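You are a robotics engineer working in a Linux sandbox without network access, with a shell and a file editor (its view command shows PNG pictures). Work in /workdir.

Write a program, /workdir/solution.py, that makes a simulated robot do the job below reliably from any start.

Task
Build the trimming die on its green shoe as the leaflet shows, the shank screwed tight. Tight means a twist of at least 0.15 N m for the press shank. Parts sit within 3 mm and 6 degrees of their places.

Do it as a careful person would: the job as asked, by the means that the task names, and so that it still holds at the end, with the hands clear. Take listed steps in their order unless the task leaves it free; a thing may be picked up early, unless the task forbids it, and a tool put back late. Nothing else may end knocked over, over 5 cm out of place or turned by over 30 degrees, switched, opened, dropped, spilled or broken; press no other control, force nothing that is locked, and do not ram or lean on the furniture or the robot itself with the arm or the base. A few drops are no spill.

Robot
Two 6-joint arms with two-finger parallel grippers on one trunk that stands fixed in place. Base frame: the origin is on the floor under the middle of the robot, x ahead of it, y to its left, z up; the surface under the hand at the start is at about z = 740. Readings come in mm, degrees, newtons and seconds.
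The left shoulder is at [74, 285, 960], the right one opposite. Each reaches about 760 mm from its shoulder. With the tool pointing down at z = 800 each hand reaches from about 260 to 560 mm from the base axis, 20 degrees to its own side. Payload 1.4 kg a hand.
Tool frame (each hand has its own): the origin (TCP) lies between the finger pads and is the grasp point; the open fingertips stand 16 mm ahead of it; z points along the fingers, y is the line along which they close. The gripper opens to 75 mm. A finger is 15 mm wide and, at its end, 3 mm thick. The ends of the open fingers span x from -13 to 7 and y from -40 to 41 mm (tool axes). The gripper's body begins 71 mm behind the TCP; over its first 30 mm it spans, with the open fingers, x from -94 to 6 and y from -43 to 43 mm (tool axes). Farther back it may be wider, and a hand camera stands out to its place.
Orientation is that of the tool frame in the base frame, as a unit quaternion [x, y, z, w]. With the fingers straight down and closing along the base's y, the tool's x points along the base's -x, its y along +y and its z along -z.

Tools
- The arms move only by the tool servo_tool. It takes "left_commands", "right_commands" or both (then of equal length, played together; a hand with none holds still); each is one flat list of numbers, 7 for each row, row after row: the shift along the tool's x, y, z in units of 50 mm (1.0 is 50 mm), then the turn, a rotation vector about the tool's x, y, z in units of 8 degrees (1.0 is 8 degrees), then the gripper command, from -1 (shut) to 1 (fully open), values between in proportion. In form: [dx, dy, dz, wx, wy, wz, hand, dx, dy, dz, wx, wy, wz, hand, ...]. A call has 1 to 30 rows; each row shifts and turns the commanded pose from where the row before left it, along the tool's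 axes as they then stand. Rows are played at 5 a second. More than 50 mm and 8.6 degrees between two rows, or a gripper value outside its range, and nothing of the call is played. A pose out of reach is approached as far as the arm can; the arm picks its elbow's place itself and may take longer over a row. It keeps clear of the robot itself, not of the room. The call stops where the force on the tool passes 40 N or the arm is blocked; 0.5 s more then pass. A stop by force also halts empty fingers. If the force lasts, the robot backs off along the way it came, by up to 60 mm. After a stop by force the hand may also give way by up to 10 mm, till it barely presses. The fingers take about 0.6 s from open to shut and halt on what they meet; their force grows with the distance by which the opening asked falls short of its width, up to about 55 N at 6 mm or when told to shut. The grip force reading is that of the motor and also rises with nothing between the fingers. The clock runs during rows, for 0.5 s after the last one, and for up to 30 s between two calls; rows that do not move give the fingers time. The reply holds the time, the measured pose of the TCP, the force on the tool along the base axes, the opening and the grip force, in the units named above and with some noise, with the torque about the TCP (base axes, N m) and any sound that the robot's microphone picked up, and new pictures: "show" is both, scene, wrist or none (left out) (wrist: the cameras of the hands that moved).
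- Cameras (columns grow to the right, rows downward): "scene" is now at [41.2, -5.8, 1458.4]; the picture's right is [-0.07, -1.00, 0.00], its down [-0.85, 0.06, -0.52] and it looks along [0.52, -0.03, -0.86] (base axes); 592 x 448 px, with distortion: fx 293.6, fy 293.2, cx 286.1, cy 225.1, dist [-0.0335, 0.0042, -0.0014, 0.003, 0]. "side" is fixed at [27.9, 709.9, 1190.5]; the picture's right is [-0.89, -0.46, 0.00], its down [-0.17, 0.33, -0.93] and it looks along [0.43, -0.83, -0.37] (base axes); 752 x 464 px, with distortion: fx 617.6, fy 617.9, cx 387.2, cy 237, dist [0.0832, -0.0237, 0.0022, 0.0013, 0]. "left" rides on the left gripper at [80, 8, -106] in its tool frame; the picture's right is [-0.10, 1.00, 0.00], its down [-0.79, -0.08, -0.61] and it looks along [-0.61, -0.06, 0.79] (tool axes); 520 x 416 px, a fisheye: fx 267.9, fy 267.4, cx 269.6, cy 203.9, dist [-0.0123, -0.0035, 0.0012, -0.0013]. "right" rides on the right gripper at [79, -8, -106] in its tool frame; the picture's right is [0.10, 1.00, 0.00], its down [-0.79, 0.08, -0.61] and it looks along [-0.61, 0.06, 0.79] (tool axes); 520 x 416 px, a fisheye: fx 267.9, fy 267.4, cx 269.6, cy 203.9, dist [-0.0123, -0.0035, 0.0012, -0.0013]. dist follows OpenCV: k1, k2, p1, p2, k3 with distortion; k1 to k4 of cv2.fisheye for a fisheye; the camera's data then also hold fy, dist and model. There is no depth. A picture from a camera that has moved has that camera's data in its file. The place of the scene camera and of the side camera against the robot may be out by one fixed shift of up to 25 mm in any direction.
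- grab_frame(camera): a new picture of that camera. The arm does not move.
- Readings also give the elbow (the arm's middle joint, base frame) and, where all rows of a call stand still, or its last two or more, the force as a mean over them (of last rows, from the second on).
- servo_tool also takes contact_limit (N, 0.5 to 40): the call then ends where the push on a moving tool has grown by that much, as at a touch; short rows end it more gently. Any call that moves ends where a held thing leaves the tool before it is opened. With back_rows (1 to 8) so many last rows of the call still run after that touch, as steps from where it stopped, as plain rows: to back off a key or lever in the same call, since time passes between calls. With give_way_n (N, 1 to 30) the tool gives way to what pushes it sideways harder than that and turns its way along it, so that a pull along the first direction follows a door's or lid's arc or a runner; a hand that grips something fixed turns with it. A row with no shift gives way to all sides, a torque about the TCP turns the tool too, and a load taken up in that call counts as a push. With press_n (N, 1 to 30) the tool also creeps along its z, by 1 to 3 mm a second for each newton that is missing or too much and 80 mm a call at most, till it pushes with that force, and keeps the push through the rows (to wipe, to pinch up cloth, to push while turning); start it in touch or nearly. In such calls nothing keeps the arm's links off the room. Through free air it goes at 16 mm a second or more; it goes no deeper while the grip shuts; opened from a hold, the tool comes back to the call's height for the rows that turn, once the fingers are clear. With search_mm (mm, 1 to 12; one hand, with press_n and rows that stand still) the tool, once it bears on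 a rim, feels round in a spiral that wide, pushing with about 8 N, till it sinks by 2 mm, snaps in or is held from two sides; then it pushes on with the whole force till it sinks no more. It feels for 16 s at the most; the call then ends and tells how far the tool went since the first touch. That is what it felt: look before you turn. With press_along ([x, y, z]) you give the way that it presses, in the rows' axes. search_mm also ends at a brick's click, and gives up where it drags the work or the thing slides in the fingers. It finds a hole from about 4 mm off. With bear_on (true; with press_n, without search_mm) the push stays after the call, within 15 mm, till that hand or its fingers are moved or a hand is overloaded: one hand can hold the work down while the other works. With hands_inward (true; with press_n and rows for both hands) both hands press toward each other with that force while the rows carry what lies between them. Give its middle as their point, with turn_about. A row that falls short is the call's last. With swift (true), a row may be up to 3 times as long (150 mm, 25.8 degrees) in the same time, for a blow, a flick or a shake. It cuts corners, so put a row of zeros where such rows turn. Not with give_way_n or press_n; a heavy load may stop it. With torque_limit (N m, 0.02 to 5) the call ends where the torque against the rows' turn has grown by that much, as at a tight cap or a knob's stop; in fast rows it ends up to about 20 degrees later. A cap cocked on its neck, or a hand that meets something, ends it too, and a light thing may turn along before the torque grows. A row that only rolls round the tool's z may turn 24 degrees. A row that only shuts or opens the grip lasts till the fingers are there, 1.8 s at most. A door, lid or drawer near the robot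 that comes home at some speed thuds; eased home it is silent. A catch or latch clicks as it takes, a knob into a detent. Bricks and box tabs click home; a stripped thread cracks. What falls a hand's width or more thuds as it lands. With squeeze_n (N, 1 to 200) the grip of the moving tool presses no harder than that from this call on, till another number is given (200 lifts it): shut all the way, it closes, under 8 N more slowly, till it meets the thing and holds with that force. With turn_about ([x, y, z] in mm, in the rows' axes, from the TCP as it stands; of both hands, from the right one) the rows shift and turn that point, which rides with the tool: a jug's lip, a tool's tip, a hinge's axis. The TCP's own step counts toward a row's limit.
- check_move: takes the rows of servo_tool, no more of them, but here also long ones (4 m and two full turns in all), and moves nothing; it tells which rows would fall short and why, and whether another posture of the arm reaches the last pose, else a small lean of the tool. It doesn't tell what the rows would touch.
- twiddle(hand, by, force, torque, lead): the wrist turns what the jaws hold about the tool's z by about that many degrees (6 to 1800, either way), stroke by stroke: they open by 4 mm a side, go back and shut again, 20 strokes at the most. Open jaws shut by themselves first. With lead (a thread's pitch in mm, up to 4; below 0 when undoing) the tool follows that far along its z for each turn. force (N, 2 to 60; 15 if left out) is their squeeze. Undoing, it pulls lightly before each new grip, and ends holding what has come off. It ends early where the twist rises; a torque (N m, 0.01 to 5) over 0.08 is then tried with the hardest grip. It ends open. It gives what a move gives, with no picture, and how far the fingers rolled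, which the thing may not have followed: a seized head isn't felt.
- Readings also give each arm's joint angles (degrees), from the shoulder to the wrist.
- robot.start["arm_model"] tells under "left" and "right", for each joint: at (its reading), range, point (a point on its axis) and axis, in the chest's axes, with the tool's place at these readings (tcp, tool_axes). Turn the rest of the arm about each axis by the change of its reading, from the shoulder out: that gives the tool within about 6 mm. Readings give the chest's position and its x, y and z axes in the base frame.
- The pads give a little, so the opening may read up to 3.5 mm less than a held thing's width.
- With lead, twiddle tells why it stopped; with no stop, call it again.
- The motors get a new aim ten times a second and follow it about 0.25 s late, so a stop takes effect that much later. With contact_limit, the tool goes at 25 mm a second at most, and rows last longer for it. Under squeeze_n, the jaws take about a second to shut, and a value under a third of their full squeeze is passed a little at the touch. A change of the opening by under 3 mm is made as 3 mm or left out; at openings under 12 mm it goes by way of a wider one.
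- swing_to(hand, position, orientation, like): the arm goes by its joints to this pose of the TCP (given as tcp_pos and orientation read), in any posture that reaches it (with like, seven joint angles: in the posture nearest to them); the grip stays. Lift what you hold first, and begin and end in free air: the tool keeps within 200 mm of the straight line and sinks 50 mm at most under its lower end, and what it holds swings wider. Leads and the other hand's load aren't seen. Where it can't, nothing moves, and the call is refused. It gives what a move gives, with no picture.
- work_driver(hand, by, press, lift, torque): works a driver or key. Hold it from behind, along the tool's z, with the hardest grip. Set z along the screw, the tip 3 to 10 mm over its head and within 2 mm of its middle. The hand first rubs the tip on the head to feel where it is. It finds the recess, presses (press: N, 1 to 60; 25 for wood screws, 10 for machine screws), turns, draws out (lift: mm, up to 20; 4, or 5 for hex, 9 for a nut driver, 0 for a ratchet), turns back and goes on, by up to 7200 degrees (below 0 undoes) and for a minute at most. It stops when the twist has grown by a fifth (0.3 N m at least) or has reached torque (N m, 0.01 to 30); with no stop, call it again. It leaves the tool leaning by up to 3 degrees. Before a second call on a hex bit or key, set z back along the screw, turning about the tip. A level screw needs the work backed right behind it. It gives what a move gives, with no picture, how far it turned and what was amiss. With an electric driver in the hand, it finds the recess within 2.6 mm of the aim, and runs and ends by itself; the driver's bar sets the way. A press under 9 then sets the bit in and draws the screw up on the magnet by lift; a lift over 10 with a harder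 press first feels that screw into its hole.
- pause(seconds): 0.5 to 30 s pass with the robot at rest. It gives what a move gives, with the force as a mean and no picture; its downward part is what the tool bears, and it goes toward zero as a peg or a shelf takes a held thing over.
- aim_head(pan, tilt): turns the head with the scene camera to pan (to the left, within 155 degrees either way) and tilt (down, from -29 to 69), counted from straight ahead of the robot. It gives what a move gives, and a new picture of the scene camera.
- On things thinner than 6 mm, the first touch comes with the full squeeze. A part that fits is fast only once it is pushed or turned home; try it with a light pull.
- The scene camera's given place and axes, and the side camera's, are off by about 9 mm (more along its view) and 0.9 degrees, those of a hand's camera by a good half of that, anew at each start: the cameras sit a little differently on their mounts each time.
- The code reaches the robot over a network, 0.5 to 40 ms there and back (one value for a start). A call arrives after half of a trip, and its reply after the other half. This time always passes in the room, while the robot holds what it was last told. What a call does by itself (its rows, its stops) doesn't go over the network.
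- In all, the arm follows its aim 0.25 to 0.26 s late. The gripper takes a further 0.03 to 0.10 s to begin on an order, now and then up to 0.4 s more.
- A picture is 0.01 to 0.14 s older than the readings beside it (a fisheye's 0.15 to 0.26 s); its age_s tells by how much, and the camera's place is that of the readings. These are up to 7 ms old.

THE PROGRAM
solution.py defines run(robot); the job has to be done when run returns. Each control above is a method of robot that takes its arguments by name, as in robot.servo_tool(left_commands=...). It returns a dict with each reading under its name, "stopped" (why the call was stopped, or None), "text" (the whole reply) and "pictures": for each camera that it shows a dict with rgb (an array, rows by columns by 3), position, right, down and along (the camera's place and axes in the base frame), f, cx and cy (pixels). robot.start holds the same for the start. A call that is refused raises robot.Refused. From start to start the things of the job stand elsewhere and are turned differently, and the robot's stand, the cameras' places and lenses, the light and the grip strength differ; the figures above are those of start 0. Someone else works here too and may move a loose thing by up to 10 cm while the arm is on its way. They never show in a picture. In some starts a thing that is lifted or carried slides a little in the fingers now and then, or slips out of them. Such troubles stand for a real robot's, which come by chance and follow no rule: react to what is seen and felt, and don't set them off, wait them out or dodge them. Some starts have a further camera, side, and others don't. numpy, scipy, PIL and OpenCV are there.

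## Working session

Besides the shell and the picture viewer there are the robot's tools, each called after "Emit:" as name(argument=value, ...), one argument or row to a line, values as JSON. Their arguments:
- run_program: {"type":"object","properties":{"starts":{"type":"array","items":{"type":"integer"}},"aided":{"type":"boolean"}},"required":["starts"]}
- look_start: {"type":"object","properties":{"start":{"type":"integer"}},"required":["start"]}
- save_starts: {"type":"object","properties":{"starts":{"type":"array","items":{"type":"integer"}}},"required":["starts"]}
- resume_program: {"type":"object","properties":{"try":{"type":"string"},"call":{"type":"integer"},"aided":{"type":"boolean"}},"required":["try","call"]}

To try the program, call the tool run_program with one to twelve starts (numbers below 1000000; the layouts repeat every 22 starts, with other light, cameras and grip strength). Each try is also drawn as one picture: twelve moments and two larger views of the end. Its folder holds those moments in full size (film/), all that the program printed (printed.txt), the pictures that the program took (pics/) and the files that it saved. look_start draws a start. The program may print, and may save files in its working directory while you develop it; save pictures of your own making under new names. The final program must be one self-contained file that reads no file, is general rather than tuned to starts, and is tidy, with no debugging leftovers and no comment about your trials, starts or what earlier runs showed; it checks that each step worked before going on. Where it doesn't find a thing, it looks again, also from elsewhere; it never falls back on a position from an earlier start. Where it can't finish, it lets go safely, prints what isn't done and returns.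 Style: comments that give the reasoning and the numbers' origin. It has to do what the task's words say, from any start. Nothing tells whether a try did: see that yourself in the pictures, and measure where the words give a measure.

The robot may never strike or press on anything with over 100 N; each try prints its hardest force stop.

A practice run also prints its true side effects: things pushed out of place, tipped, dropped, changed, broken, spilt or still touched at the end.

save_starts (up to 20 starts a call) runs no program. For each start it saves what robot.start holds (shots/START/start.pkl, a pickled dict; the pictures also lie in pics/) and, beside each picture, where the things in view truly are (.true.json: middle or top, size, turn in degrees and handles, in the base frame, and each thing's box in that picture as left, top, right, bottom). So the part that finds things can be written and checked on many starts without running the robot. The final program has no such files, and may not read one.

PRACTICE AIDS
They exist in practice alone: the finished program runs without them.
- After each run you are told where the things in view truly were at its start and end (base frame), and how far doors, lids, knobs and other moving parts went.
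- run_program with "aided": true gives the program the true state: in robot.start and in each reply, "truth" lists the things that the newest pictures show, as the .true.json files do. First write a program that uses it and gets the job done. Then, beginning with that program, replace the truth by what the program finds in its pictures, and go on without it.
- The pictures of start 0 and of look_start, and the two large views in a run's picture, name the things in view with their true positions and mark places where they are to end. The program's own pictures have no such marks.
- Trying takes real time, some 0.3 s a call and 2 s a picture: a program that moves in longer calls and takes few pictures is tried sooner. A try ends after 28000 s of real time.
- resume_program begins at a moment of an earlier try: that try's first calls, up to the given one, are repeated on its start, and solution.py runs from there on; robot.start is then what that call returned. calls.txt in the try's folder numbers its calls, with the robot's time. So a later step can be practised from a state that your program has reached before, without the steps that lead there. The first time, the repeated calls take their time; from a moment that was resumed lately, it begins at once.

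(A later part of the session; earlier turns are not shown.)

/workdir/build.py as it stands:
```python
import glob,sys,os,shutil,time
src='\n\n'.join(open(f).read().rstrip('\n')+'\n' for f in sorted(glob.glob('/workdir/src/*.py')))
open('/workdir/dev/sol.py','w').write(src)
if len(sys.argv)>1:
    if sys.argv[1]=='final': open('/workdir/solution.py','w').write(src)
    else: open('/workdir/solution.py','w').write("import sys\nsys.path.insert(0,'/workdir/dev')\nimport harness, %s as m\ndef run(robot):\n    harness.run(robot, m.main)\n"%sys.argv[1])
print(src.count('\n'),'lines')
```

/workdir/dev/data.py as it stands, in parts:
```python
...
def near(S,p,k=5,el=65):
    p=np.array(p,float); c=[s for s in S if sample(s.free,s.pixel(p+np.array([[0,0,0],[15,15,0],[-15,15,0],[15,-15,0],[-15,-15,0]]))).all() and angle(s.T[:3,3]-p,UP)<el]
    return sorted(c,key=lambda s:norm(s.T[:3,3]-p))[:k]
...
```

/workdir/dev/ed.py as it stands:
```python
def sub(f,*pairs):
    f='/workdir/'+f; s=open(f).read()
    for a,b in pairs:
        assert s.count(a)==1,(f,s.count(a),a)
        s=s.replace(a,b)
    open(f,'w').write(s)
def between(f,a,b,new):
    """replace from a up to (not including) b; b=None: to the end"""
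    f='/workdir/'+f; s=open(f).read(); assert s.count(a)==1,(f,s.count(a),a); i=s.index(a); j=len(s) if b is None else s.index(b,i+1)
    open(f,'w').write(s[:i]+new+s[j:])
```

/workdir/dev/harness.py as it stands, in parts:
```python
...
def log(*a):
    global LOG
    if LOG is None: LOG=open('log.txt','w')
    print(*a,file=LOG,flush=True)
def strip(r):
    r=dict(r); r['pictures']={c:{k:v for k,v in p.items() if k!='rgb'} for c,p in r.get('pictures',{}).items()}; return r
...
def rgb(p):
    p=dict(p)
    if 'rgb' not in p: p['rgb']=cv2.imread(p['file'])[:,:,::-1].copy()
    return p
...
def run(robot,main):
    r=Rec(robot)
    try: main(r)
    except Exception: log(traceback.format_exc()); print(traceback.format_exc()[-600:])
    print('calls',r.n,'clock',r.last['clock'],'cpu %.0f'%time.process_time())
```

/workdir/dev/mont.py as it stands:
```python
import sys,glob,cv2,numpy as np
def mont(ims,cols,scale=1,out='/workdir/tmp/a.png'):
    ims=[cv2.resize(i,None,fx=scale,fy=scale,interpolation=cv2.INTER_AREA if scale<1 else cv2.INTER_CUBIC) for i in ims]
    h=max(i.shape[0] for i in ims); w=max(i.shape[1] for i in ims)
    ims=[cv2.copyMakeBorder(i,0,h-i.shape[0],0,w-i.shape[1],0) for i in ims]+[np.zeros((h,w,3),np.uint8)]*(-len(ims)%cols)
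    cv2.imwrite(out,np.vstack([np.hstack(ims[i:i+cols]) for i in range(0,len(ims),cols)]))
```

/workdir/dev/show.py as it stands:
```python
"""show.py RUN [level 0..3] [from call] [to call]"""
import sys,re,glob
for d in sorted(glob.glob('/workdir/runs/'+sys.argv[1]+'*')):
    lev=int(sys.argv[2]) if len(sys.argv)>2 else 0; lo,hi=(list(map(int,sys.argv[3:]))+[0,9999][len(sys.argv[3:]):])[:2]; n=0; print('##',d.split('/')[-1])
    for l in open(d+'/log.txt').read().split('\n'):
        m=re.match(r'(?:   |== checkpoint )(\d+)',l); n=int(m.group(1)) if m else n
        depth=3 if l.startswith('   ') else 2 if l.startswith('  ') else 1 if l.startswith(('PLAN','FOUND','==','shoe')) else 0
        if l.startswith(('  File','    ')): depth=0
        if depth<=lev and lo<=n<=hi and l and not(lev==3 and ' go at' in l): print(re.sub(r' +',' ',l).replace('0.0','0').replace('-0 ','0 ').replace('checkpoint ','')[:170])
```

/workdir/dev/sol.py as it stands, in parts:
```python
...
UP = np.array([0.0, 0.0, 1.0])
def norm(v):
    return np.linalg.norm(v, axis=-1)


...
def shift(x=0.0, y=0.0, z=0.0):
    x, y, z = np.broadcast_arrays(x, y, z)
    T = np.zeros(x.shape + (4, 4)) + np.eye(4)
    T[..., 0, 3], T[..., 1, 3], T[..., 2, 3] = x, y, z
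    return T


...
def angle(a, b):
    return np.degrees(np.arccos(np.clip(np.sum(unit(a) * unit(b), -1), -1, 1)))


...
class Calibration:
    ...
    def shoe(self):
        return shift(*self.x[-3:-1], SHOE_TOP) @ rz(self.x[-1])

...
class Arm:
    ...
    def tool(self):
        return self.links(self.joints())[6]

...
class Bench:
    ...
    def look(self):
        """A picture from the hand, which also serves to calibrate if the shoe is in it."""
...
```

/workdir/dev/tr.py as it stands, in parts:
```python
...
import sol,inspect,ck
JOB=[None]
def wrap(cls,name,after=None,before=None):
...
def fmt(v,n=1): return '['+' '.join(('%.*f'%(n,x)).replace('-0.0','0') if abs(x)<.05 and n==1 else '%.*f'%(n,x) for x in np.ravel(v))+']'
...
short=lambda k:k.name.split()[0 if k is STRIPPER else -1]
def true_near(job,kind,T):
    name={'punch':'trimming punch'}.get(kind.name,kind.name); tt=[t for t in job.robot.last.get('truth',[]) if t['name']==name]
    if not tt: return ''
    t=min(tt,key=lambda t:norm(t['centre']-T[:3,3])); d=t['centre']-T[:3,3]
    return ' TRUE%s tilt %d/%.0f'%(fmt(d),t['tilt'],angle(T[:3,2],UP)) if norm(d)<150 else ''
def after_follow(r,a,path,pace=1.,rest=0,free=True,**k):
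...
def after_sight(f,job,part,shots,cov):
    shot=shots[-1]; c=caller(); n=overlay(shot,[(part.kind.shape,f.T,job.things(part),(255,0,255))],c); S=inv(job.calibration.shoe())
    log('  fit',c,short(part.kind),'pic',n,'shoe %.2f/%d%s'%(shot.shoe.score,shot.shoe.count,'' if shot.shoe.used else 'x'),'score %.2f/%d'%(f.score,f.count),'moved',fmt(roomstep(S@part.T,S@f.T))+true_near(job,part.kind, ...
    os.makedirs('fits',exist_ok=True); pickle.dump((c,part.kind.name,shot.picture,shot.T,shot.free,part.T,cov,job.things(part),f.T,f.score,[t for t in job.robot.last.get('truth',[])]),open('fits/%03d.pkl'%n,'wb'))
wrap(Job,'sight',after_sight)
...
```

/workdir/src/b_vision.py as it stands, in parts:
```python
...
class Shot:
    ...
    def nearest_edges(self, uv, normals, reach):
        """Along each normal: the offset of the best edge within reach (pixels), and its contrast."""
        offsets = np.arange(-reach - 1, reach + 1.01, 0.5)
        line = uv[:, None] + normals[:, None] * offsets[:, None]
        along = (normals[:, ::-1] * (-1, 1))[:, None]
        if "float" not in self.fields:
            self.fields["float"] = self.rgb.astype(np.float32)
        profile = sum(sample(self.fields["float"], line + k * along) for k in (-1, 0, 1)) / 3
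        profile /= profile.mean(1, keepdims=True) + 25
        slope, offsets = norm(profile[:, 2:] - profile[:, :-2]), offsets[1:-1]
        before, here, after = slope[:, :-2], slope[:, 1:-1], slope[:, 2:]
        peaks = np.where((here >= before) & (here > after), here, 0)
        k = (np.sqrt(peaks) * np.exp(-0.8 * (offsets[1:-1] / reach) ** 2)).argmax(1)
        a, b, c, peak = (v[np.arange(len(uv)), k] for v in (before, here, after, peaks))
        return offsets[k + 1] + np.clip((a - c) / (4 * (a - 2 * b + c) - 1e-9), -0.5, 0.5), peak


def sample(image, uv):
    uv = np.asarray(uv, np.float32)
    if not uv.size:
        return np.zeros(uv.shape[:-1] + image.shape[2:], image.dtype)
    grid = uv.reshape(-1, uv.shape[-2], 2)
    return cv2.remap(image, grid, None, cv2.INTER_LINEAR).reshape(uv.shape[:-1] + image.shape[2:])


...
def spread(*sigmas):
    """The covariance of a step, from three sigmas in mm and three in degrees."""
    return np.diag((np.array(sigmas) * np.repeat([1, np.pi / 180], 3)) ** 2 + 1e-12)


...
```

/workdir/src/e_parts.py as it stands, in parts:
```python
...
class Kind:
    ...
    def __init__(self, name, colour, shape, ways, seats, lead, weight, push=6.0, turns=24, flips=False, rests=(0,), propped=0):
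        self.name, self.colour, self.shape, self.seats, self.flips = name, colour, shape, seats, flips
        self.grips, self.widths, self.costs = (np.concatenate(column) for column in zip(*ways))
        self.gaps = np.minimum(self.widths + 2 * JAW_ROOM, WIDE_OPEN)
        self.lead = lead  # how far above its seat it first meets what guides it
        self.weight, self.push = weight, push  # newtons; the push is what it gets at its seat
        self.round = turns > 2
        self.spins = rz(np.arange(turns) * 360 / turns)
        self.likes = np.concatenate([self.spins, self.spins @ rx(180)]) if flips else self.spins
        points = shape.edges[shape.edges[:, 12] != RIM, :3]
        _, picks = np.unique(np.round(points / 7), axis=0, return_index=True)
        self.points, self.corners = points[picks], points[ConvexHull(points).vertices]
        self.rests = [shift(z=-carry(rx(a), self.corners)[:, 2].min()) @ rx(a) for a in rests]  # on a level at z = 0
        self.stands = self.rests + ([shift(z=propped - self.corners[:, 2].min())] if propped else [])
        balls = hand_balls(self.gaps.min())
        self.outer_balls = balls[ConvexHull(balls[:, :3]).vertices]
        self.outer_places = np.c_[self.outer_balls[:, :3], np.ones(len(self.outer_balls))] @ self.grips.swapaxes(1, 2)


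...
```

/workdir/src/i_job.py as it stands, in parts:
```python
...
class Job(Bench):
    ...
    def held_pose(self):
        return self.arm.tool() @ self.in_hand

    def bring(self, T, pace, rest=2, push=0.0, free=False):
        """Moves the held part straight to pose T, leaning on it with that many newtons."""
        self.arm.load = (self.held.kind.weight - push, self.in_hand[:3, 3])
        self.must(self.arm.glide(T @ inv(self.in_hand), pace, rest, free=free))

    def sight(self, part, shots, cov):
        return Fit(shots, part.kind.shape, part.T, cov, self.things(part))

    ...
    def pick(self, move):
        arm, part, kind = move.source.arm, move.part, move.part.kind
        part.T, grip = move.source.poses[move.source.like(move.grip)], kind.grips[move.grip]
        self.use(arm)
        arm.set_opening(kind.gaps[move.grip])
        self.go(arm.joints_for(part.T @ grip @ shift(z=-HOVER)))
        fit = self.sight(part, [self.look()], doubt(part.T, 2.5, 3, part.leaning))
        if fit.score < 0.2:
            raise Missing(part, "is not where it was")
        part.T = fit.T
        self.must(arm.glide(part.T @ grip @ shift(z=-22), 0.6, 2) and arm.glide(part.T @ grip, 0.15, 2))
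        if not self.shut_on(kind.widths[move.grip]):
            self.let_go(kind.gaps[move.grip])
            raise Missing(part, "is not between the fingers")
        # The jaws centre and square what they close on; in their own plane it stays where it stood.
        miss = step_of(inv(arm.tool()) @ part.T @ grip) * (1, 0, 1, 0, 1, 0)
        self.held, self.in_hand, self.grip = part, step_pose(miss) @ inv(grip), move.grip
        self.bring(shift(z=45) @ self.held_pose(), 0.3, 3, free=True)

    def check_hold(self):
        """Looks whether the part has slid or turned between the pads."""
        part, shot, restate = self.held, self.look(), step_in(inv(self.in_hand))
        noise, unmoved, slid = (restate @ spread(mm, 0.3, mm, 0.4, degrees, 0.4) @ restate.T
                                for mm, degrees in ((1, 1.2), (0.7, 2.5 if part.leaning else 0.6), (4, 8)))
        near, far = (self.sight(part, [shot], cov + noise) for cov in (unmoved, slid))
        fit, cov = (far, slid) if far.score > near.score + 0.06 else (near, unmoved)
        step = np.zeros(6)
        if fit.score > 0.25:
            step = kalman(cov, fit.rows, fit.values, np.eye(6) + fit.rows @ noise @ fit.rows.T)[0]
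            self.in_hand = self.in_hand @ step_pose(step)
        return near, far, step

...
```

```bash
cd /workdir && sed -i "s/.replace('0.0','0')//" dev/show.py && sed -i "s#glob.glob('/workdir/runs/'+sys.argv\[1\]+'\*')#glob.glob('/workdir/runs/'+sys.argv[1]+('' if '_' in sys.argv[1] else '_*'))#" dev/show.py && python3 dev/show.py 028_start1 2 | cut -c1-135 | tail -n +12 | head -40; python3 dev/show.py 028_start1 3 70 92 | cut -c1-150
```

```text
shoe [526.2 -35.9 90.5]
== 72 pin t=142
PLAN pin r cost 11 at [355 -349 776] tilt 1 grip [0 0 26] pitch 1/0 seat
 fit pick pin pic 1 shoe 0.00/0x score 0.39/52 moved [-0.6 -0.9 0.4 -0.8 0.1 0.5] TRUE[2.3 -2.6 -2.0] tilt 0/1
 shut gap 10.6 of 12.0 []
 fit check_hold pin pic 2 shoe 0.77/197 score 0.47/20 moved [0.0 0.3 -0.9 0.1 0.3 0.0] TRUE[2.9 -3.2 -0.9] tilt 2/1
 fit check_hold pin pic 3 shoe 0.77/197 score 0.59/31 moved [-3.6 -4.1 1.0 -10.5 9.7 0] TRUE[-1.6 0.4 -2.8] tilt 2/15
 hold step [-5.4 -0.2 0.9 -0.3 13.9 0]
! TROUBLE 137 the dowel pin did not go in
 fit check_hold pin pic 4 shoe 0.80/112 score 0.26/28 moved [-2.8 -1.7 0.1 -1.6 2.7 0] TRUE[4.1 -5.4 0.1] tilt 14/3
 fit check_hold pin pic 5 shoe 0.80/112 score 0.64/22 moved [-7.5 -5.0 -1.8 -6.7 10.9 0] TRUE[0.9 -0.8 2.0] tilt 14/13
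 hold step [8.6 0.3 -1.7 0.2 -12.5 -0.1]
 fit set_down pin pic 6 shoe 0.87/149 score 0.46/52 moved [0.4 0.4 -0.6 -0.2 0.2 -6.9] TRUE[3.2 -3.4 0.5] tilt 0/0
== 147 pin t=286
PLAN pin r cost 11 at [346 -436 775] tilt 1 grip [0 0 26] pitch 1/0 seat
 fit pick pin pic 7 shoe 0.00/0x score 0.49/52 moved [0.4 -1.5 -0.3 -1.1 0.8 0.0] TRUE[2.4 -3.2 -0.8] tilt 0/2
 shut gap 10.4 of 12.0 []
 fit check_hold pin pic 8 shoe 0.76/198 score 0.39/22 moved [0.1 0.5 0.2 -0.6 0.9 0] TRUE[3.7 -4.1 -0.8] tilt 1/1
 fit check_hold pin pic 9 shoe 0.76/198 score 0.55/30 moved [-4.1 -4.1 -0.6 -9.8 9.8 0] TRUE[-1.0 0.1 0] tilt 1/14
 hold step [-5.7 0 -0.5 0 13.5 0]
! TROUBLE 212 the dowel pin did not go in
 fit check_hold pin pic 10 shoe 0.70/24x score 0.16/28 moved [-1.3 0.5 1.6 1.4 -1.0 0] TRUE[6.3 -6.5 -0.3] tilt 14/2
 fit check_hold pin pic 11 shoe 0.70/24x score 0.64/21 moved [-6.2 -3.5 6.7 -1.0 2.0 0.0] TRUE[2.4 -1.6 -5.4] tilt 14/2
 hold step [6.7 0 6.3 -0.1 -2.2 0]
 fit set_down pin pic 12 shoe 0.75/48x score 0.06/54 moved [6.7 1.6 -0.2 -0.2 -0.4 0.0] TRUE[-4.7 11.5 -16.0] tilt 90/0
! TROUBLE 222 the dowel pin did not stay where it was set down
Traceback (most recent call last):
 File "/workdir/dev/harness.py", line 54, in run
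 try: main(r)
 ~~~~^^^
 File "/workdir/dev/full.py", line 5, in main
 try: job.build(); print('done')
 ~~~~~~~~~^^
 File "/workdir/dev/sol.py", line 1879, in build
 self.recover(trouble)
 ~~~~~~~~~~~~^^^^^^^^^
 File "/workdir/dev/tr.py", line 9, in g
 r=f(*a,**k)
 File "/workdir/dev/sol.py", line 1871, in recover
 self.search(lost.kind, lost.T[:3, 3])
## 028_start1
FOUND plate 1.05[535 190 765]t0
FOUND stripper 0.99[445 187 764]t0e5
FOUND collar 1.13[405 -224 765]t0e5 1.02[340 -393 765]t0e5
FOUND spring 1.05[436 -270 767]t0e5 0.89[308 -71 755]t1e5
FOUND bush 0.96[336 -128 762]t0e5 0.83[318 -475 750]t0e5
FOUND punch 0.62[313 -229 767]t0
FOUND block 0.93[324 242 762]t1e5 0.84[317 96 761]t1e5
FOUND shank 0.61[428 -135 765]t88
FOUND pillar 0.90[573 -285 817]t0e5 0.79[577 -385 817]t0e5
FOUND pin 0.88[355 -349 776]t1e5 0.84[587 -197 774]t1e4 0.78[346 -436 775]t1e5 0.77[572 -440 774]t2e4
shoe [526.2 -35.9 90.5]
== 72 pin t=142
PLAN pin r cost 11 at [355 -349 776] tilt 1 grip [0 0 26] pitch 1/0 seat
 fit pick pin pic 1 shoe 0.00/0x score 0.39/52 moved [-0.6 -0.9 0.4 -0.8 0.1 0.5] TRUE[2.3 -2.6 -2.0] tilt 0/1
 76 r pick at [-311.9 172.6 41.1] miss [0.4 -1.7 1.1 -0.2 -0.1 -0.1] load 0 F [0 0 1] gap 23.8 
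 77 r pick at [-312.2 173.1 17.8] miss [-0.1 -0.8 -0.1 -0.1 0 0.0] load 0 F [0 0 1] gap 23.8 
 shut gap 10.6 of 12.0 []
 79 r pick at [-312.1 172.4 36.3] miss [0.1 0.0 -0.7 0.1 0 0.1] load 0 F [0 0 -2] gap 10.6 
 fit check_hold pin pic 2 shoe 0.77/197 score 0.47/20 moved [0.0 0.3 -0.9 0.1 0.3 0.0] TRUE[2.9 -3.2 -0.9] tilt 2/1
 fit check_hold pin pic 3 shoe 0.77/197 score 0.59/31 moved [-3.6 -4.1 1.0 -10.5 9.7 0] TRUE[-1.6 0.4 -2.8] tilt 2/15
 hold step [-5.4 -0.2 0.9 -0.3 13.9 0]
 82 r seek at [-37.8 24.0 29.5] miss [0.2 -1.0 -0.5 -0.3 0.1 -0.1] load 0 F [0 0 -1] gap 10.6 
 83 r seek at [-38.2 24.4 23.1] miss [-0.2 -0.6 2.1 -0.1 0.1 0.2] load 0 F [4 2 6] gap 10.6 
 84 r seek at [-38.1 24.5 23.1] miss [-0.1 -0.5 3.1 -0.2 -0.1 -0.1] load -3 F [3 2 8] gap 10.6 
 85 r seek at [-37.6 24.5 22.7] miss [0.4 -0.5 2.7 -0.1 -0.1 -0.3] load -11 F [-3 -2 12] gap 10.6 
 86 r seek at [-39.3 26.9 28.6] miss [-1.5 0.6 -1.4 0.2 0.3 0.1] load 0 F [0 1 -2] gap 10.6 
 87 r seek at [-36.8 26.4 23.0] miss [1.0 0.0 2.0 -0.2 -0.1 0.4] load 0 F [3 2 3] gap 10.6 
 88 r seek at [-37.1 26.9 22.6] miss [0.7 0.5 2.6 0.1 -0.1 -0.1] load -3 F [-5 -2 2] gap 10.6 
 89 r seek at [-36.1 26.1 22.6] miss [1.8 -0.2 2.6 -0.1 -0.3 0.2] load -11 F [3 2 16] gap 10.6 
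 90 r seek at [-40.6 24.2 33.5] miss [-0.6 -1.5 3.5 -0.3 0.2 0.2] load 0 F [0 -1 -2] gap 10.6 
 91 r seek at [-40.0 25.3 22.8] miss [0.1 -0.4 1.8 -0.1 0.1 -0.3] load 0 F [4 2 5] gap 10.6 
 92 r seek at [-39.7 25.0 22.6] miss [0.4 -0.6 2.6 -0.3 -0.1 -0.1] load -3 F [4 2 6] gap 10.6 
```

```bash
cd /workdir && cat > dev/ov.py <<'EOF'
"""ov.py RUN:pic,pic ... -> crops around the overlay"""
import sys,cv2,numpy as np,glob
from mont import mont
ims=[]; R=130
for a in sys.argv[1:]:
    if a.isdigit(): R=int(a); continue
    d,ps=a.split(':')
    for p in ps.split(','):
        im=cv2.imread('/workdir/runs/%s/ov/%03d.jpg'%(d,int(p))); m=(im[...,0]>170)&(im[...,2]>170)&(im[...,1]<110); ys,xs=np.nonzero(m)
        c=(int(np.median(xs)),int(np.median(ys))) if len(xs) else (520,480)
        t=cv2.resize(cv2.getRectSubPix(im,(2*R,2*R),c),(330,330),interpolation=cv2.INTER_AREA if R>165 else cv2.INTER_CUBIC); cv2.putText(t,d[4:]+':'+p,(3,14),0,.5,(0,0,255)); ims.append(t)
mont(ims,min(len(ims),4))
EOF
python3 dev/ov.py 028_start1:2,3,8,9 028_start10:67,68,39,43
```

```text
(no output)
```

View /workdir/tmp/a.png

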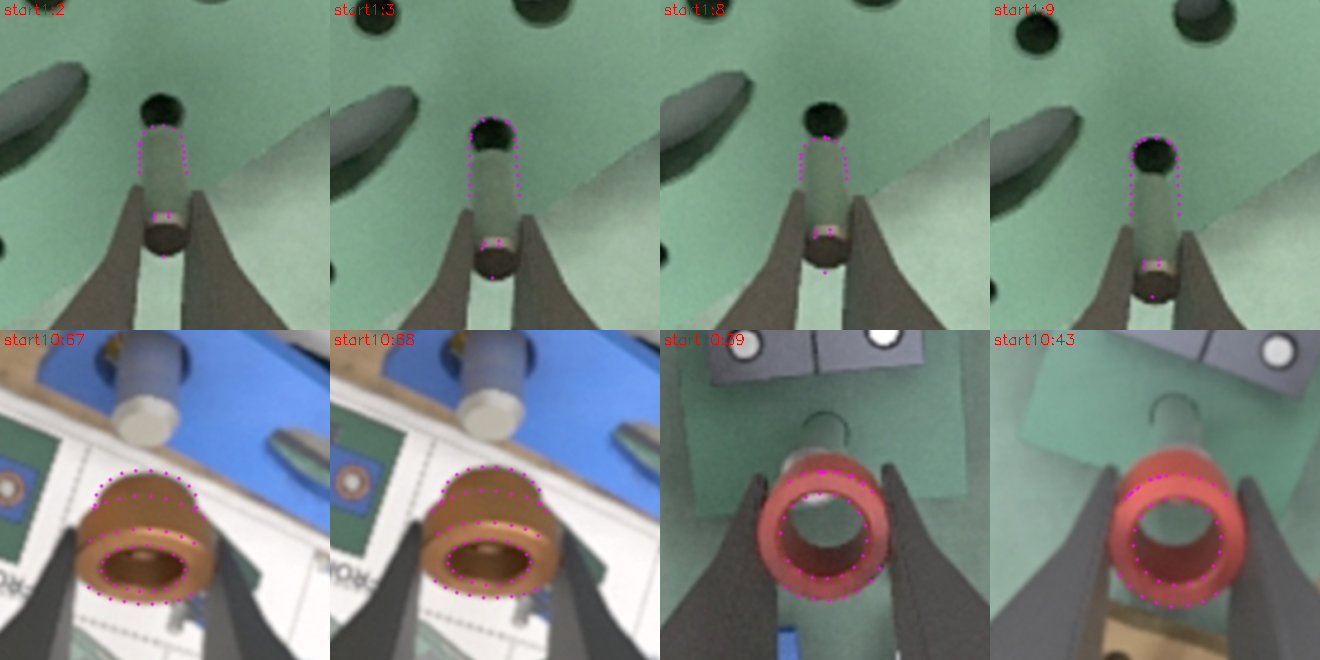

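```bash
cd /workdir && python3 - <<'EOF'
import sys; sys.path[:0]=['/workdir/dev']
from ed import *
sub('src/e_parts.py',("        self.round = turns > 2\n","        self.round, self.propped = turns > 2, propped\n"))
sub('src/i_job.py',("        fit, cov = (far, slid) if far.score > near.score + 0.06 else (near, unmoved)\n","        fit, cov = near, unmoved\n"),
 ("        if fit.score > 0.25:\n","        if fit.score > 0.25 and part.leaning:\n"),
 ("        self.bring(shift(z=45) @ self.held_pose(), 0.3, 3, free=True)\n","        self.bring(shift(z=45) @ self.held_pose(), 0.3, 3, free=True)\n        self.lifted()\n\n    def lifted(self):\n        self.sight(self.held, [self.look()], spread(1, 1, 1, 1, 1, 1))\n"))
sub('src/b_vision.py',('''        if "float" not in self.fields:
            self.fields["float"] = self.rgb.astype(np.float32)
        profile = sum(sample(self.fields["float"], line + k * along) for k in (-1, 0, 1)) / 3
''','''        profile = np.mean([sample(self.rgb, line + k * along) for k in (-1, 0, 1)], 0, np.float32)
'''))
sub('dev/harness.py',("'cpu %.0f'%time.process_time())","'cpu %.0f'%time.process_time(),'MB',__import__('resource').getrusage(0).ru_maxrss//1024)"),("print(traceback.format_exc()[-600:])","print(traceback.format_exc()[-150:])"))
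sub('dev/tr.py',("    return ' TRUE%s tilt %d/%.0f'%(fmt(d),t['tilt'],angle(T[:3,2],UP)) if norm(d)<150 else ''","    o=[t['centre']-job.calibration.shoe()[:3,3] for t in job.robot.last.get('truth',[]) if t['name']=='die shoe']\n    if o: OFF[:2]=o[0][:2]\n    return ' TRUE%s tilt %d/%.0f'%(fmt(d-OFF),t['tilt'],angle(T[:3,2],UP)) if norm(d)<150 else ''"),("JOB=[None]","JOB=[None]; OFF=np.zeros(3)"),
 ("    os.makedirs('fits'","    if c in('check_hold','lifted'): log('  held',c,short(part.kind),true_near(job,part.kind,part.T))\n    os.makedirs('fits'"),
 ("job.robot.last.get('truth',[])]),open","job.robot.last.get('truth',[])],job.arm.tool(),OFF),open"))
EOF
python3 build.py full
```

```text
1891 lines
```

Emit:
run_program(
  starts=[1,11,13,9,12,14,7],
  aided=true,
)

```text
start 1: the program ran to its end; ended at 1224 s after 640 calls; force stops 0; side effects: none; picture: runs/029_start1/film.png
truly, at the start (base frame, mm): die shoe middle [529.0, -39.0, 768.0], turned 91.0 degrees; dowel pin middle [358.0, -352.0, 774.0], turned 149.0 degrees; dowel pin middle [589.0, -200.0, 774.0], turned -72.0 degrees; dowel pin middle [575.0, -443.0, 774.0], turned 74.0 degrees; dowel pin middle [350.0, -439.0, 774.0], turned 168.0 degrees; die block middle [328.0, 238.0, 761.0], turned 77.0 degrees; guide pillar middle [576.0, -288.0, 819.0], turned -88.0 degrees; stop collar middle [344.0, -396.0, 764.0], turned 174.0 degrees; die spring middle [311.0, -74.0, 754.0], turned 71.0 degrees; guide bush middle [340.0, -131.0, 761.0], turned 88.0 degrees; die block middle [321.0, 93.0, 761.0], turned 152.0 degrees; guide pillar middle [580.0, -388.0, 819.0], turned -88.0 degrees; stop collar middle [408.0, -227.0, 764.0], turned -58.0 degrees; die spring middle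 [440.0, -273.0, 766.0], turned 7.0 degrees; guide bush middle [322.0, -478.0, 749.0], turned -11.0 degrees; stripper plate middle [448.0, 183.0, 764.0], turned -88.0 degrees
truly, at the end (base frame, mm): die shoe middle [530.0, -39.0, 768.0], turned 90.0 degrees; dowel pin middle [505.0, -77.0, 778.0], turned -149.0 degrees; dowel pin middle [504.0, -1.0, 778.0], turned -47.0 degrees; dowel pin middle [555.0, -1.0, 779.0], turned 86.0 degrees; dowel pin middle [555.0, -77.0, 778.0], turned -5.0 degrees; die block middle [549.0, -39.0, 793.0], turned 90.0 degrees; guide pillar middle [529.0, -115.0, 817.0], turned -67.0 degrees; stop collar middle [529.0, -115.0, 796.0], turned -158.0 degrees; die spring middle [531.0, 37.0, 830.0], turned -168.0 degrees; guide bush middle [532.0, 37.0, 854.0], turned 106.0 degrees; die block middle [510.0, -39.0, 793.0], turned -89.0 degrees; guide pillar middle [531.0, 37.0, 817.0], turned -24.0 degrees; stop collar middle [530.0, 37.0, 796.0], turned -91.0 degrees; die spring middle [528.0, -116.0, 830.0], turned -37.0 degrees; guide bush middle [527.0, -115.0, 854.0], turned 88.0 degrees; stripper plate middle [530.0, -39.0, 812.0], turned -90.0 degrees
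done
calls 640 clock 1224.2 cpu 43 MB 358

start 11: the program ran to its end; ended at 437 s after 234 calls; force stops 1, the hardest at 40 N; side effects: die dowel0 is still touched; picture: runs/029_start11/film.png
truly, at the start (base frame, mm): die shoe middle [473.0, 59.0, 768.0], turned 99.0 degrees; dowel pin middle [569.0, -28.0, 774.0], turned -45.0 degrees; dowel pin middle [263.0, -197.0, 762.0], turned 37.0 degrees; dowel pin middle [376.0, -348.0, 774.0], turned -125.0 degrees; dowel pin middle [313.0, -311.0, 774.0], turned 99.0 degrees; die block middle [337.0, 301.0, 761.0], turned 93.0 degrees; guide pillar middle [546.0, -185.0, 819.0], turned -90.0 degrees; stop collar middle [604.0, -247.0, 752.0], turned 52.0 degrees; die spring middle [364.0, -403.0, 754.0], turned -81.0 degrees; guide bush middle [280.0, 44.0, 749.0], turned 76.0 degrees; die block middle [361.0, 95.0, 761.0], turned 101.0 degrees; guide pillar middle [546.0, -285.0, 819.0], turned -90.0 degrees; stop collar middle [287.0, -235.0, 752.0], turned 78.0 degrees; die spring middle [353.0, -203.0, 766.0], turned -115.0 degrees; guide bush middle [271.0, 116.0, 749.0], turned 170.0 degrees; stripper plate middle [435.0, 290.0, 764.0], turned -90.0 degrees
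truly, at the end (base frame, mm): die shoe middle [473.0, 59.0, 768.0], turned 99.0 degrees; dowel pin middle [492.0, 100.0, 778.0], turned -29.0 degrees; dowel pin middle [443.0, 93.0, 781.0], turned 86.0 degrees; dowel pin middle [455.0, 17.0, 778.0], turned 128.0 degrees; dowel pin middle [504.0, 25.0, 778.0], turned -79.0 degrees; die block middle [337.0, 301.0, 761.0], turned 93.0 degrees; guide pillar middle [546.0, -185.0, 819.0], turned -90.0 degrees; stop collar middle [604.0, -247.0, 752.0], turned 52.0 degrees; die spring middle [364.0, -403.0, 754.0], turned -81.0 degrees; guide bush middle [280.0, 44.0, 749.0], turned 76.0 degrees; die block middle [361.0, 95.0, 761.0], turned 101.0 degrees; guide pillar middle [546.0, -285.0, 819.0], turned -90.0 degrees; stop collar middle [287.0, -235.0, 752.0], turned 78.0 degrees; die spring middle [353.0, -203.0, 766.0], turned -115.0 degrees; guide bush middle [271.0, 116.0, 749.0], turned 170.0 degrees; stripper plate middle [435.0, 290.0, 764.0], turned -90.0 degrees
GAVE UP no clear way for the arm
calls 234 clock 436.7 cpu 29 MB 365

start 13: the program ran to its end; ended at 809 s after 487 calls; force stops 1, the hardest at 40 N; side effects: none; picture: runs/029_start13/film.png
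truly, at the start (base frame, mm): die shoe middle [480.0, 30.0, 768.0], turned -90.0 degrees; dowel pin middle [386.0, -122.0, 774.0], turned 107.0 degrees; dowel pin middle [277.0, -265.0, 762.0], turned -36.0 degrees; dowel pin middle [272.0, -343.0, 762.0], turned 178.0 degrees; dowel pin middle [394.0, 11.0, 774.0], turned 74.0 degrees; die block middle [316.0, 392.0, 761.0], turned -95.0 degrees; guide pillar middle [546.0, -185.0, 819.0], turned -90.0 degrees; stop collar middle [273.0, -308.0, 752.0], turned 78.0 degrees; die spring middle [352.0, -71.0, 766.0], turned -12.0 degrees; guide bush middle [310.0, 0.0, 761.0], turned -16.0 degrees; die block middle [310.0, 229.0, 761.0], turned -29.0 degrees; guide pillar middle [546.0, -285.0, 819.0], turned -90.0 degrees; stop collar middle [443.0, -274.0, 764.0], turned -144.0 degrees; die spring middle [337.0, -391.0, 754.0], turned 35.0 degrees; guide bush middle [430.0, -345.0, 761.0], turned -105.0 degrees; stripper plate middle [435.0, 290.0, 764.0], turned -90.0 degrees
truly, at the end (base frame, mm): die shoe middle [480.0, 30.0, 768.0], turned -90.0 degrees; dowel pin middle [505.0, -8.0, 778.0], turned 77.0 degrees; dowel pin middle [505.0, 68.0, 778.0], turned -67.0 degrees; dowel pin middle [455.0, -8.0, 778.0], turned -153.0 degrees; dowel pin middle [455.0, 68.0, 778.0], turned -86.0 degrees; die block middle [500.0, 30.0, 793.0], turned 90.0 degrees; guide pillar middle [480.0, 106.0, 817.0], turned -45.0 degrees; stop collar middle [480.0, -46.0, 796.0], turned -28.0 degrees; die spring middle [352.0, -71.0, 766.0], turned -12.0 degrees; guide bush middle [310.0, 0.0, 761.0], turned -16.0 degrees; die block middle [460.0, 30.0, 793.0], turned -90.0 degrees; guide pillar middle [480.0, -46.0, 817.0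], turned -60.0 degrees; stop collar middle [443.0, -274.0, 764.0], turned -144.0 degrees; die spring middle [337.0, -391.0, 754.0], turned 35.0 degrees; guide bush middle [430.0, -345.0, 761.0], turned -105.0 degrees; stripper plate middle [435.0, 290.0, 764.0], turned -90.0 degrees
GAVE UP no clear way for the arm
calls 487 clock 808.7 cpu 36 MB 345

start 9: the program ran to its end; ended at 1135 s after 616 calls; force stops 0; side effects: none; picture: runs/029_start9/film.png
truly, at the start (base frame, mm): die shoe middle [514.0, -66.0, 768.0], turned 89.0 degrees; dowel pin middle [405.0, -47.0, 774.0], turned -174.0 degrees; dowel pin middle [348.0, -171.0, 774.0], turned 163.0 degrees; dowel pin middle [317.0, -155.0, 774.0], turned -151.0 degrees; dowel pin middle [278.0, -238.0, 762.0], turned -37.0 degrees; die block middle [282.0, 290.0, 756.0], turned 106.0 degrees; guide pillar middle [546.0, -235.0, 819.0], turned -90.0 degrees; stop collar middle [335.0, -412.0, 764.0], turned 107.0 degrees; die spring middle [502.0, -434.0, 754.0], turned 114.0 degrees; guide bush middle [281.0, 28.0, 749.0], turned 143.0 degrees; die block middle [309.0, 122.0, 761.0], turned 27.0 degrees; guide pillar middle [546.0, -335.0, 819.0], turned -90.0 degrees; stop collar middle [329.0, -248.0, 764.0], turned -128.0 degrees; die spring middle [596.0, -400.0, 754.0], turned -157.0 degrees; guide bush middle [343.0, -102.0, 761.0], turned -174.0 degrees; stripper plate middle [435.0, 240.0, 764.0], turned -90.0 degrees
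truly, at the end (base frame, mm): die shoe middle [514.0, -66.0, 768.0], turned 89.0 degrees; dowel pin middle [540.0, -29.0, 778.0], turned -167.0 degrees; dowel pin middle [490.0, -27.0, 778.0], turned 126.0 degrees; dowel pin middle [489.0, -103.0, 778.0], turned 21.0 degrees; dowel pin middle [539.0, -105.0, 778.0], turned 168.0 degrees; die block middle [495.0, -65.0, 793.0], turned -90.0 degrees; guide pillar middle [517.0, 10.0, 817.0], turned -69.0 degrees; stop collar middle [516.0, 10.0, 796.0], turned 134.0 degrees; die spring middle [512.0, -143.0, 830.0], turned -134.0 degrees; guide bush middle [518.0, 10.0, 854.0], turned -120.0 degrees; die block middle [535.0, -67.0, 793.0], turned 89.0 degrees; guide pillar middle [512.0, -142.0, 817.0], turned -59.0 degrees; stop collar middle [512.0, -142.0, 796.0], turned -126.0 degrees; die spring middle [518.0, 10.0, 830.0], turned -111.0 degrees; guide bush middle [511.0, -142.0, 854.0], turned 145.0 degrees; stripper plate middle [514.0, -66.0, 812.0], turned -92.0 degrees
done
calls 616 clock 1135.2 cpu 43 MB 368

start 12: the program ran to its end; ended at 939 s after 553 calls; force stops 1, the hardest at 106 N; side effects: none; picture: runs/029_start12/film.png
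truly, at the start (base frame, mm): die shoe middle [530.0, 30.0, 768.0], turned -90.0 degrees; dowel pin middle [447.0, -110.0, 774.0], turned -33.0 degrees; dowel pin middle [604.0, -383.0, 762.0], turned -19.0 degrees; dowel pin middle [570.0, -110.0, 774.0], turned 177.0 degrees; dowel pin middle [328.0, -318.0, 762.0], turned -26.0 degrees; die block middle [334.0, 83.0, 756.0], turned -73.0 degrees; guide pillar middle [596.0, -185.0, 819.0], turned -90.0 degrees; stop collar middle [522.0, -109.0, 764.0], turned 57.0 degrees; die spring middle [551.0, -400.0, 754.0], turned 174.0 degrees; guide bush middle [320.0, -7.0, 749.0], turned 155.0 degrees; die block middle [365.0, 408.0, 761.0], turned -71.0 degrees; guide pillar middle [596.0, -285.0, 819.0], turned -90.0 degrees; stop collar middle [362.0, -138.0, 764.0], turned -98.0 degrees; die spring middle [428.0, -325.0, 766.0], turned 110.0 degrees; guide bush middle [382.0, -351.0, 761.0], turned -93.0 degrees; stripper plate middle [485.0, 290.0, 764.0], turned -90.0 degrees
truly, at the end (base frame, mm): die shoe middle [531.0, 30.0, 768.0], turned -90.0 degrees; dowel pin middle [506.0, -8.0, 778.0], turned -31.0 degrees; dowel pin middle [556.0, 69.0, 797.0], turned 11.0 degrees; dowel pin middle [505.0, 68.0, 778.0], turned -147.0 degrees; dowel pin middle [556.0, -8.0, 778.0], turned -52.0 degrees; die block middle [510.0, 30.0, 793.0], turned -90.0 degrees; guide pillar middle [529.0, 106.0, 817.0], turned -56.0 degrees; stop collar middle [530.0, 106.0, 796.0], turned -13.0 degrees; die spring middle [529.0, 106.0, 839.0], turned -170.0 degrees; guide bush middle [320.0, -7.0, 749.0], turned 155.0 degrees; die block middle [550.0, 31.0, 793.0], turned 90.0 degrees; guide pillar middle [529.0, -46.0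, 817.0], turned -67.0 degrees; stop collar middle [530.0, -46.0, 796.0], turned 57.0 degrees; die spring middle [529.0, -46.0, 835.0], turned 118.0 degrees; guide bush middle [382.0, -351.0, 761.0], turned -93.0 degrees; stripper plate middle [529.0, 30.0, 817.0], turned -90.0 degrees
GAVE UP the guide bush is out of reach
calls 553 clock 938.7 cpu 84 MB 443

start 14: the program ran to its end; ended at 409 s after 219 calls; force stops 2, the hardest at 40 N; side effects: die dowel3 is still touched; picture: runs/029_start14/film.png
truly, at the start (base frame, mm): die shoe middle [483.0, 63.0, 768.0], turned 83.0 degrees; dowel pin middle [262.0, 93.0, 762.0], turned 78.0 degrees; dowel pin middle [430.0, -220.0, 774.0], turned -96.0 degrees; dowel pin middle [362.0, -300.0, 774.0], turned 115.0 degrees; dowel pin middle [258.0, -213.0, 762.0], turned 65.0 degrees; die block middle [301.0, 398.0, 761.0], turned -148.0 degrees; guide pillar middle [549.0, -124.0, 819.0], turned -89.0 degrees; stop collar middle [290.0, 45.0, 752.0], turned -143.0 degrees; die spring middle [415.0, -293.0, 766.0], turned 43.0 degrees; guide bush middle [426.0, -168.0, 761.0], turned -96.0 degrees; die block middle [338.0, 253.0, 761.0], turned -57.0 degrees; guide pillar middle [550.0, -224.0, 819.0], turned -89.0 degrees; stop collar middle [367.0, 159.0, 764.0], turned 81.0 degrees; die spring middle [266.0, -151.0, 754.0], turned 47.0 degrees; guide bush middle [352.0, -184.0, 761.0], turned -52.0 degrees; stripper plate middle [433.0, 349.0, 764.0], turned -89.0 degrees
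truly, at the end (base frame, mm): die shoe middle [483.0, 63.0, 768.0], turned 83.0 degrees; dowel pin middle [463.0, 104.0, 778.0], turned -104.0 degrees; dowel pin middle [503.0, 22.0, 778.0], turned -111.0 degrees; dowel pin middle [454.0, 28.0, 778.0], turned -52.0 degrees; dowel pin middle [513.0, 97.0, 778.0], turned 139.0 degrees; die block middle [300.0, 398.0, 761.0], turned -147.0 degrees; guide pillar middle [549.0, -124.0, 819.0], turned -89.0 degrees; stop collar middle [290.0, 45.0, 752.0], turned -143.0 degrees; die spring middle [415.0, -293.0, 766.0], turned 43.0 degrees; guide bush middle [426.0, -168.0, 761.0], turned -96.0 degrees; die block middle [338.0, 253.0, 761.0], turned -57.0 degrees; guide pillar middle [550.0, -224.0, 819.0], turned -89.0 degrees; stop collar middle [367.0, 159.0, 764.0], turned 81.0 degrees; die spring middle [266.0, -151.0, 754.0], turned 47.0 degrees; guide bush middle [352.0, -184.0, 761.0], turned -52.0 degrees; stripper plate middle [433.0, 349.0, 764.0], turned -89.0 degrees
GAVE UP no clear way for the arm
calls 219 clock 409.1 cpu 29 MB 342

start 7: the program ran to its end; ended at 1038 s after 590 calls; force stops 0; side effects: none; picture: runs/029_start7/film.png
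truly, at the start (base frame, mm): die shoe middle [480.0, 80.0, 768.0], turned -90.0 degrees; dowel pin middle [272.0, 68.0, 762.0], turned 38.0 degrees; dowel pin middle [262.0, -160.0, 762.0], turned 178.0 degrees; dowel pin middle [339.0, -288.0, 774.0], turned -146.0 degrees; dowel pin middle [385.0, -236.0, 774.0], turned 23.0 degrees; die block middle [332.0, 426.0, 761.0], turned 76.0 degrees; guide pillar middle [546.0, -135.0, 819.0], turned -90.0 degrees; stop collar middle [479.0, -310.0, 764.0], turned -1.0 degrees; die spring middle [373.0, -121.0, 766.0], turned -23.0 degrees; guide bush middle [321.0, -338.0, 753.0], turned -4.0 degrees; die block middle [295.0, 268.0, 758.0], turned -108.0 degrees; guide pillar middle [546.0, -235.0, 819.0], turned -90.0 degrees; stop collar middle [310.0, -226.0, 764.0], turned 78.0 degrees; die spring middle [430.0, -377.0, 754.0], turned -2.0 degrees; guide bush middle [289.0, -56.0, 749.0], turned -54.0 degrees; stripper plate middle [435.0, 340.0, 764.0], turned -90.0 degrees
truly, at the end (base frame, mm): die shoe middle [480.0, 80.0, 768.0], turned -90.0 degrees; dowel pin middle [456.0, 118.0, 778.0], turned 32.0 degrees; dowel pin middle [455.0, 42.0, 779.0], turned -128.0 degrees; dowel pin middle [505.0, 118.0, 778.0], turned -166.0 degrees; dowel pin middle [505.0, 42.0, 778.0], turned 88.0 degrees; die block middle [461.0, 80.0, 793.0], turned -90.0 degrees; guide pillar middle [480.0, 156.0, 817.0], turned -54.0 degrees; stop collar middle [480.0, 156.0, 796.0], turned 10.0 degrees; die spring middle [480.0, 156.0, 830.0], turned 26.0 degrees; guide bush middle [479.0, 4.0, 854.0], turned 66.0 degrees; die block middle [500.0, 80.0, 793.0], turned 90.0 degrees; guide pillar middle [480.0, 4.0, 817.0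], turned -52.0 degrees; stop collar middle [480.0, 4.0, 796.0], turned -105.0 degrees; die spring middle [480.0, 4.0, 830.0], turned 13.0 degrees; guide bush middle [479.0, 157.0, 854.0], turned 43.0 degrees; stripper plate middle [480.0, 80.0, 812.0], turned 90.0 degrees
GAVE UP the arm did not get there: out of reach
calls 590 clock 1038.2 cpu 44 MB 352
```

```bash
cd /workdir && python3 dev/show.py 029 0 | uniq | cut -c1-150; grep -h "held " runs/029_*/log.txt | grep TRUE | awk '{print}' | python3 -c "
import sys,re,numpy as np
R={}
for l in sys.stdin:
    m=re.match(r'\s*held (\w+) (\w+)\s+TRUE\[(.*)\] tilt (\d+)/(\d+)',l); v=np.array(m.group(3).split(),float)
    if np.abs(v).max()>3.5 or abs(int(m.group(4))-int(m.group(5)))>3: print(l.strip())
    R.setdefault(m.group(1),[]).append(v)
for k,v in R.items(): print(k,len(v),np.median(v,0),np.percentile(np.abs(v),[50,90],axis=0))"
```

```text
## 029_start1
! TROUBLE 541 the press shank is not between the fingers
## 029_start11
! stop in press_home 234 stopped in row 2 (left hand): the force on the tool passed its limit at 40 N (the readings are from after the stop); the comm
! TROUBLE 234 the arm did not get there: stopped in row 2 (left hand): the force on the tool passed its limit at 40 N (the readings are from after the
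! TROUBLE 234 no clear way for the arm
! GAVE UP no clear way for the arm
## 029_start12
! stop in press_home 262 stopped in row 3 (right hand): the force on the tool passed its limit at 106 N (the readings are from after the stop); the co
! TROUBLE 262 the arm did not get there: stopped in row 3 (right hand): the force on the tool passed its limit at 106 N (the readings are from after t
! TROUBLE 335 the die block did not go in
! TROUBLE 366 the guide pillar is not where it was
! TROUBLE 553 the guide bush is out of reach
! GAVE UP the guide bush is out of reach
## 029_start13
! stop in press_home 164 stopped in row 5 (right hand): the force on the tool passed its limit at 40 N (the readings are from after the stop); the com
! TROUBLE 164 the arm did not get there: stopped in row 5 (right hand): the force on the tool passed its limit at 40 N (the readings are from after th
! TROUBLE 274 the die block did not go in
! TROUBLE 334 the die block did not go in
! TROUBLE 394 the die block did not go in
! TROUBLE 487 no clear way for the arm
! GAVE UP no clear way for the arm
## 029_start14
! stop in press_home 186 stopped in row 4 (right hand): the force on the tool passed its limit at 40 N (the readings are from after the stop); the com
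! TROUBLE 186 the arm did not get there: stopped in row 4 (right hand): the force on the tool passed its limit at 40 N (the readings are from after th
! stop in press_home 219 stopped in row 4 (left hand): the force on the tool passed its limit at 40 N (the readings are from after the stop); the comm
! TROUBLE 219 the arm did not get there: stopped in row 4 (left hand): the force on the tool passed its limit at 40 N (the readings are from after the
! TROUBLE 219 no clear way for the arm
! GAVE UP no clear way for the arm
## 029_start7
! stop in go 370 stopped in row 17 (left hand): the held thing left the tool; the commanded pose is now the measured one
! TROUBLE 370 the arm did not get there: stopped in row 17 (left hand): the held thing left the tool; the commanded pose is now the measured one
! TROUBLE 453 the punch plate is not between the fingers
! stop in go 578 out of reach
! TROUBLE 578 the arm did not get there: out of reach
! stop in go 580 out of reach
! TROUBLE 580 the arm did not get there: out of reach
! stop in go 582 out of reach
! TROUBLE 582 the arm did not get there: out of reach
! stop in go 584 out of reach
! TROUBLE 584 the arm did not get there: out of reach
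! stop in go 586 out of reach
! TROUBLE 586 the arm did not get there: out of reach
! stop in go 588 out of reach
! TROUBLE 588 the arm did not get there: out of reach
! stop in go 590 out of reach
! GAVE UP the arm did not get there: out of reach
## 029_start9
! TROUBLE 252 the die block did not go in
held lifted pin  TRUE[-5.2 2.4 -2.1] tilt 0/1
held lifted pin  TRUE[-3.7 -3.4 -3.0] tilt 0/1
held check_hold pin  TRUE[4.4 -3.6 -0.8] tilt 1/0
held check_hold pin  TRUE[4.4 -3.6 -0.8] tilt 1/0
held lifted pin  TRUE[-5.1 2.2 -1.9] tilt 1/0
held lifted pin  TRUE[-2.9 4.1 -2.9] tilt 0/1
held lifted pin  TRUE[-4.2 -0.5 0] tilt 0/1
held lifted block  TRUE[5.4 1.3 -2.1] tilt 1/1
held check_hold block  TRUE[3.1 2.4 -0.3] tilt 9/1
held check_hold block  TRUE[3.1 2.4 -0.3] tilt 9/1
held lifted pillar  TRUE[-6.1 -2.6 6.5] tilt 23/24
held check_hold pillar  TRUE[-0.3 -0.2 6.6] tilt 1/1
held check_hold pillar  TRUE[-0.3 -0.2 6.6] tilt 1/1
held check_hold pillar  TRUE[3.2 3.7 1.3] tilt 1/0
held check_hold pillar  TRUE[3.2 3.7 1.3] tilt 1/0
held lifted collar  TRUE[-4.4 -0.3 -0.1] tilt 1/1
held lifted spring  TRUE[-6.4 1.4 -2.6] tilt 0/1
held lifted spring  TRUE[-7.4 0.6 -1.7] tilt 0/1
held lifted block  TRUE[-0.2 0.5 -0.9] tilt 8/12
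held check_hold block  TRUE[0.5 -1.0 0.1] tilt 7/1
held check_hold block  TRUE[0.5 -1.0 0.1] tilt 7/1
held check_hold block  TRUE[1.7 -1.3 -2.6] tilt 7/1
held check_hold block  TRUE[1.7 -1.3 -2.6] tilt 7/1
lifted 81 [-0.2  0.1 -0.7] [[0.8 0.6 0.9]
 [3.7 2.2 2.1]]
check_hold 170 [-0.1  0.1 -0.3] [[0.5 0.6 0.7]
 [1.9 2.  1.9]]
```

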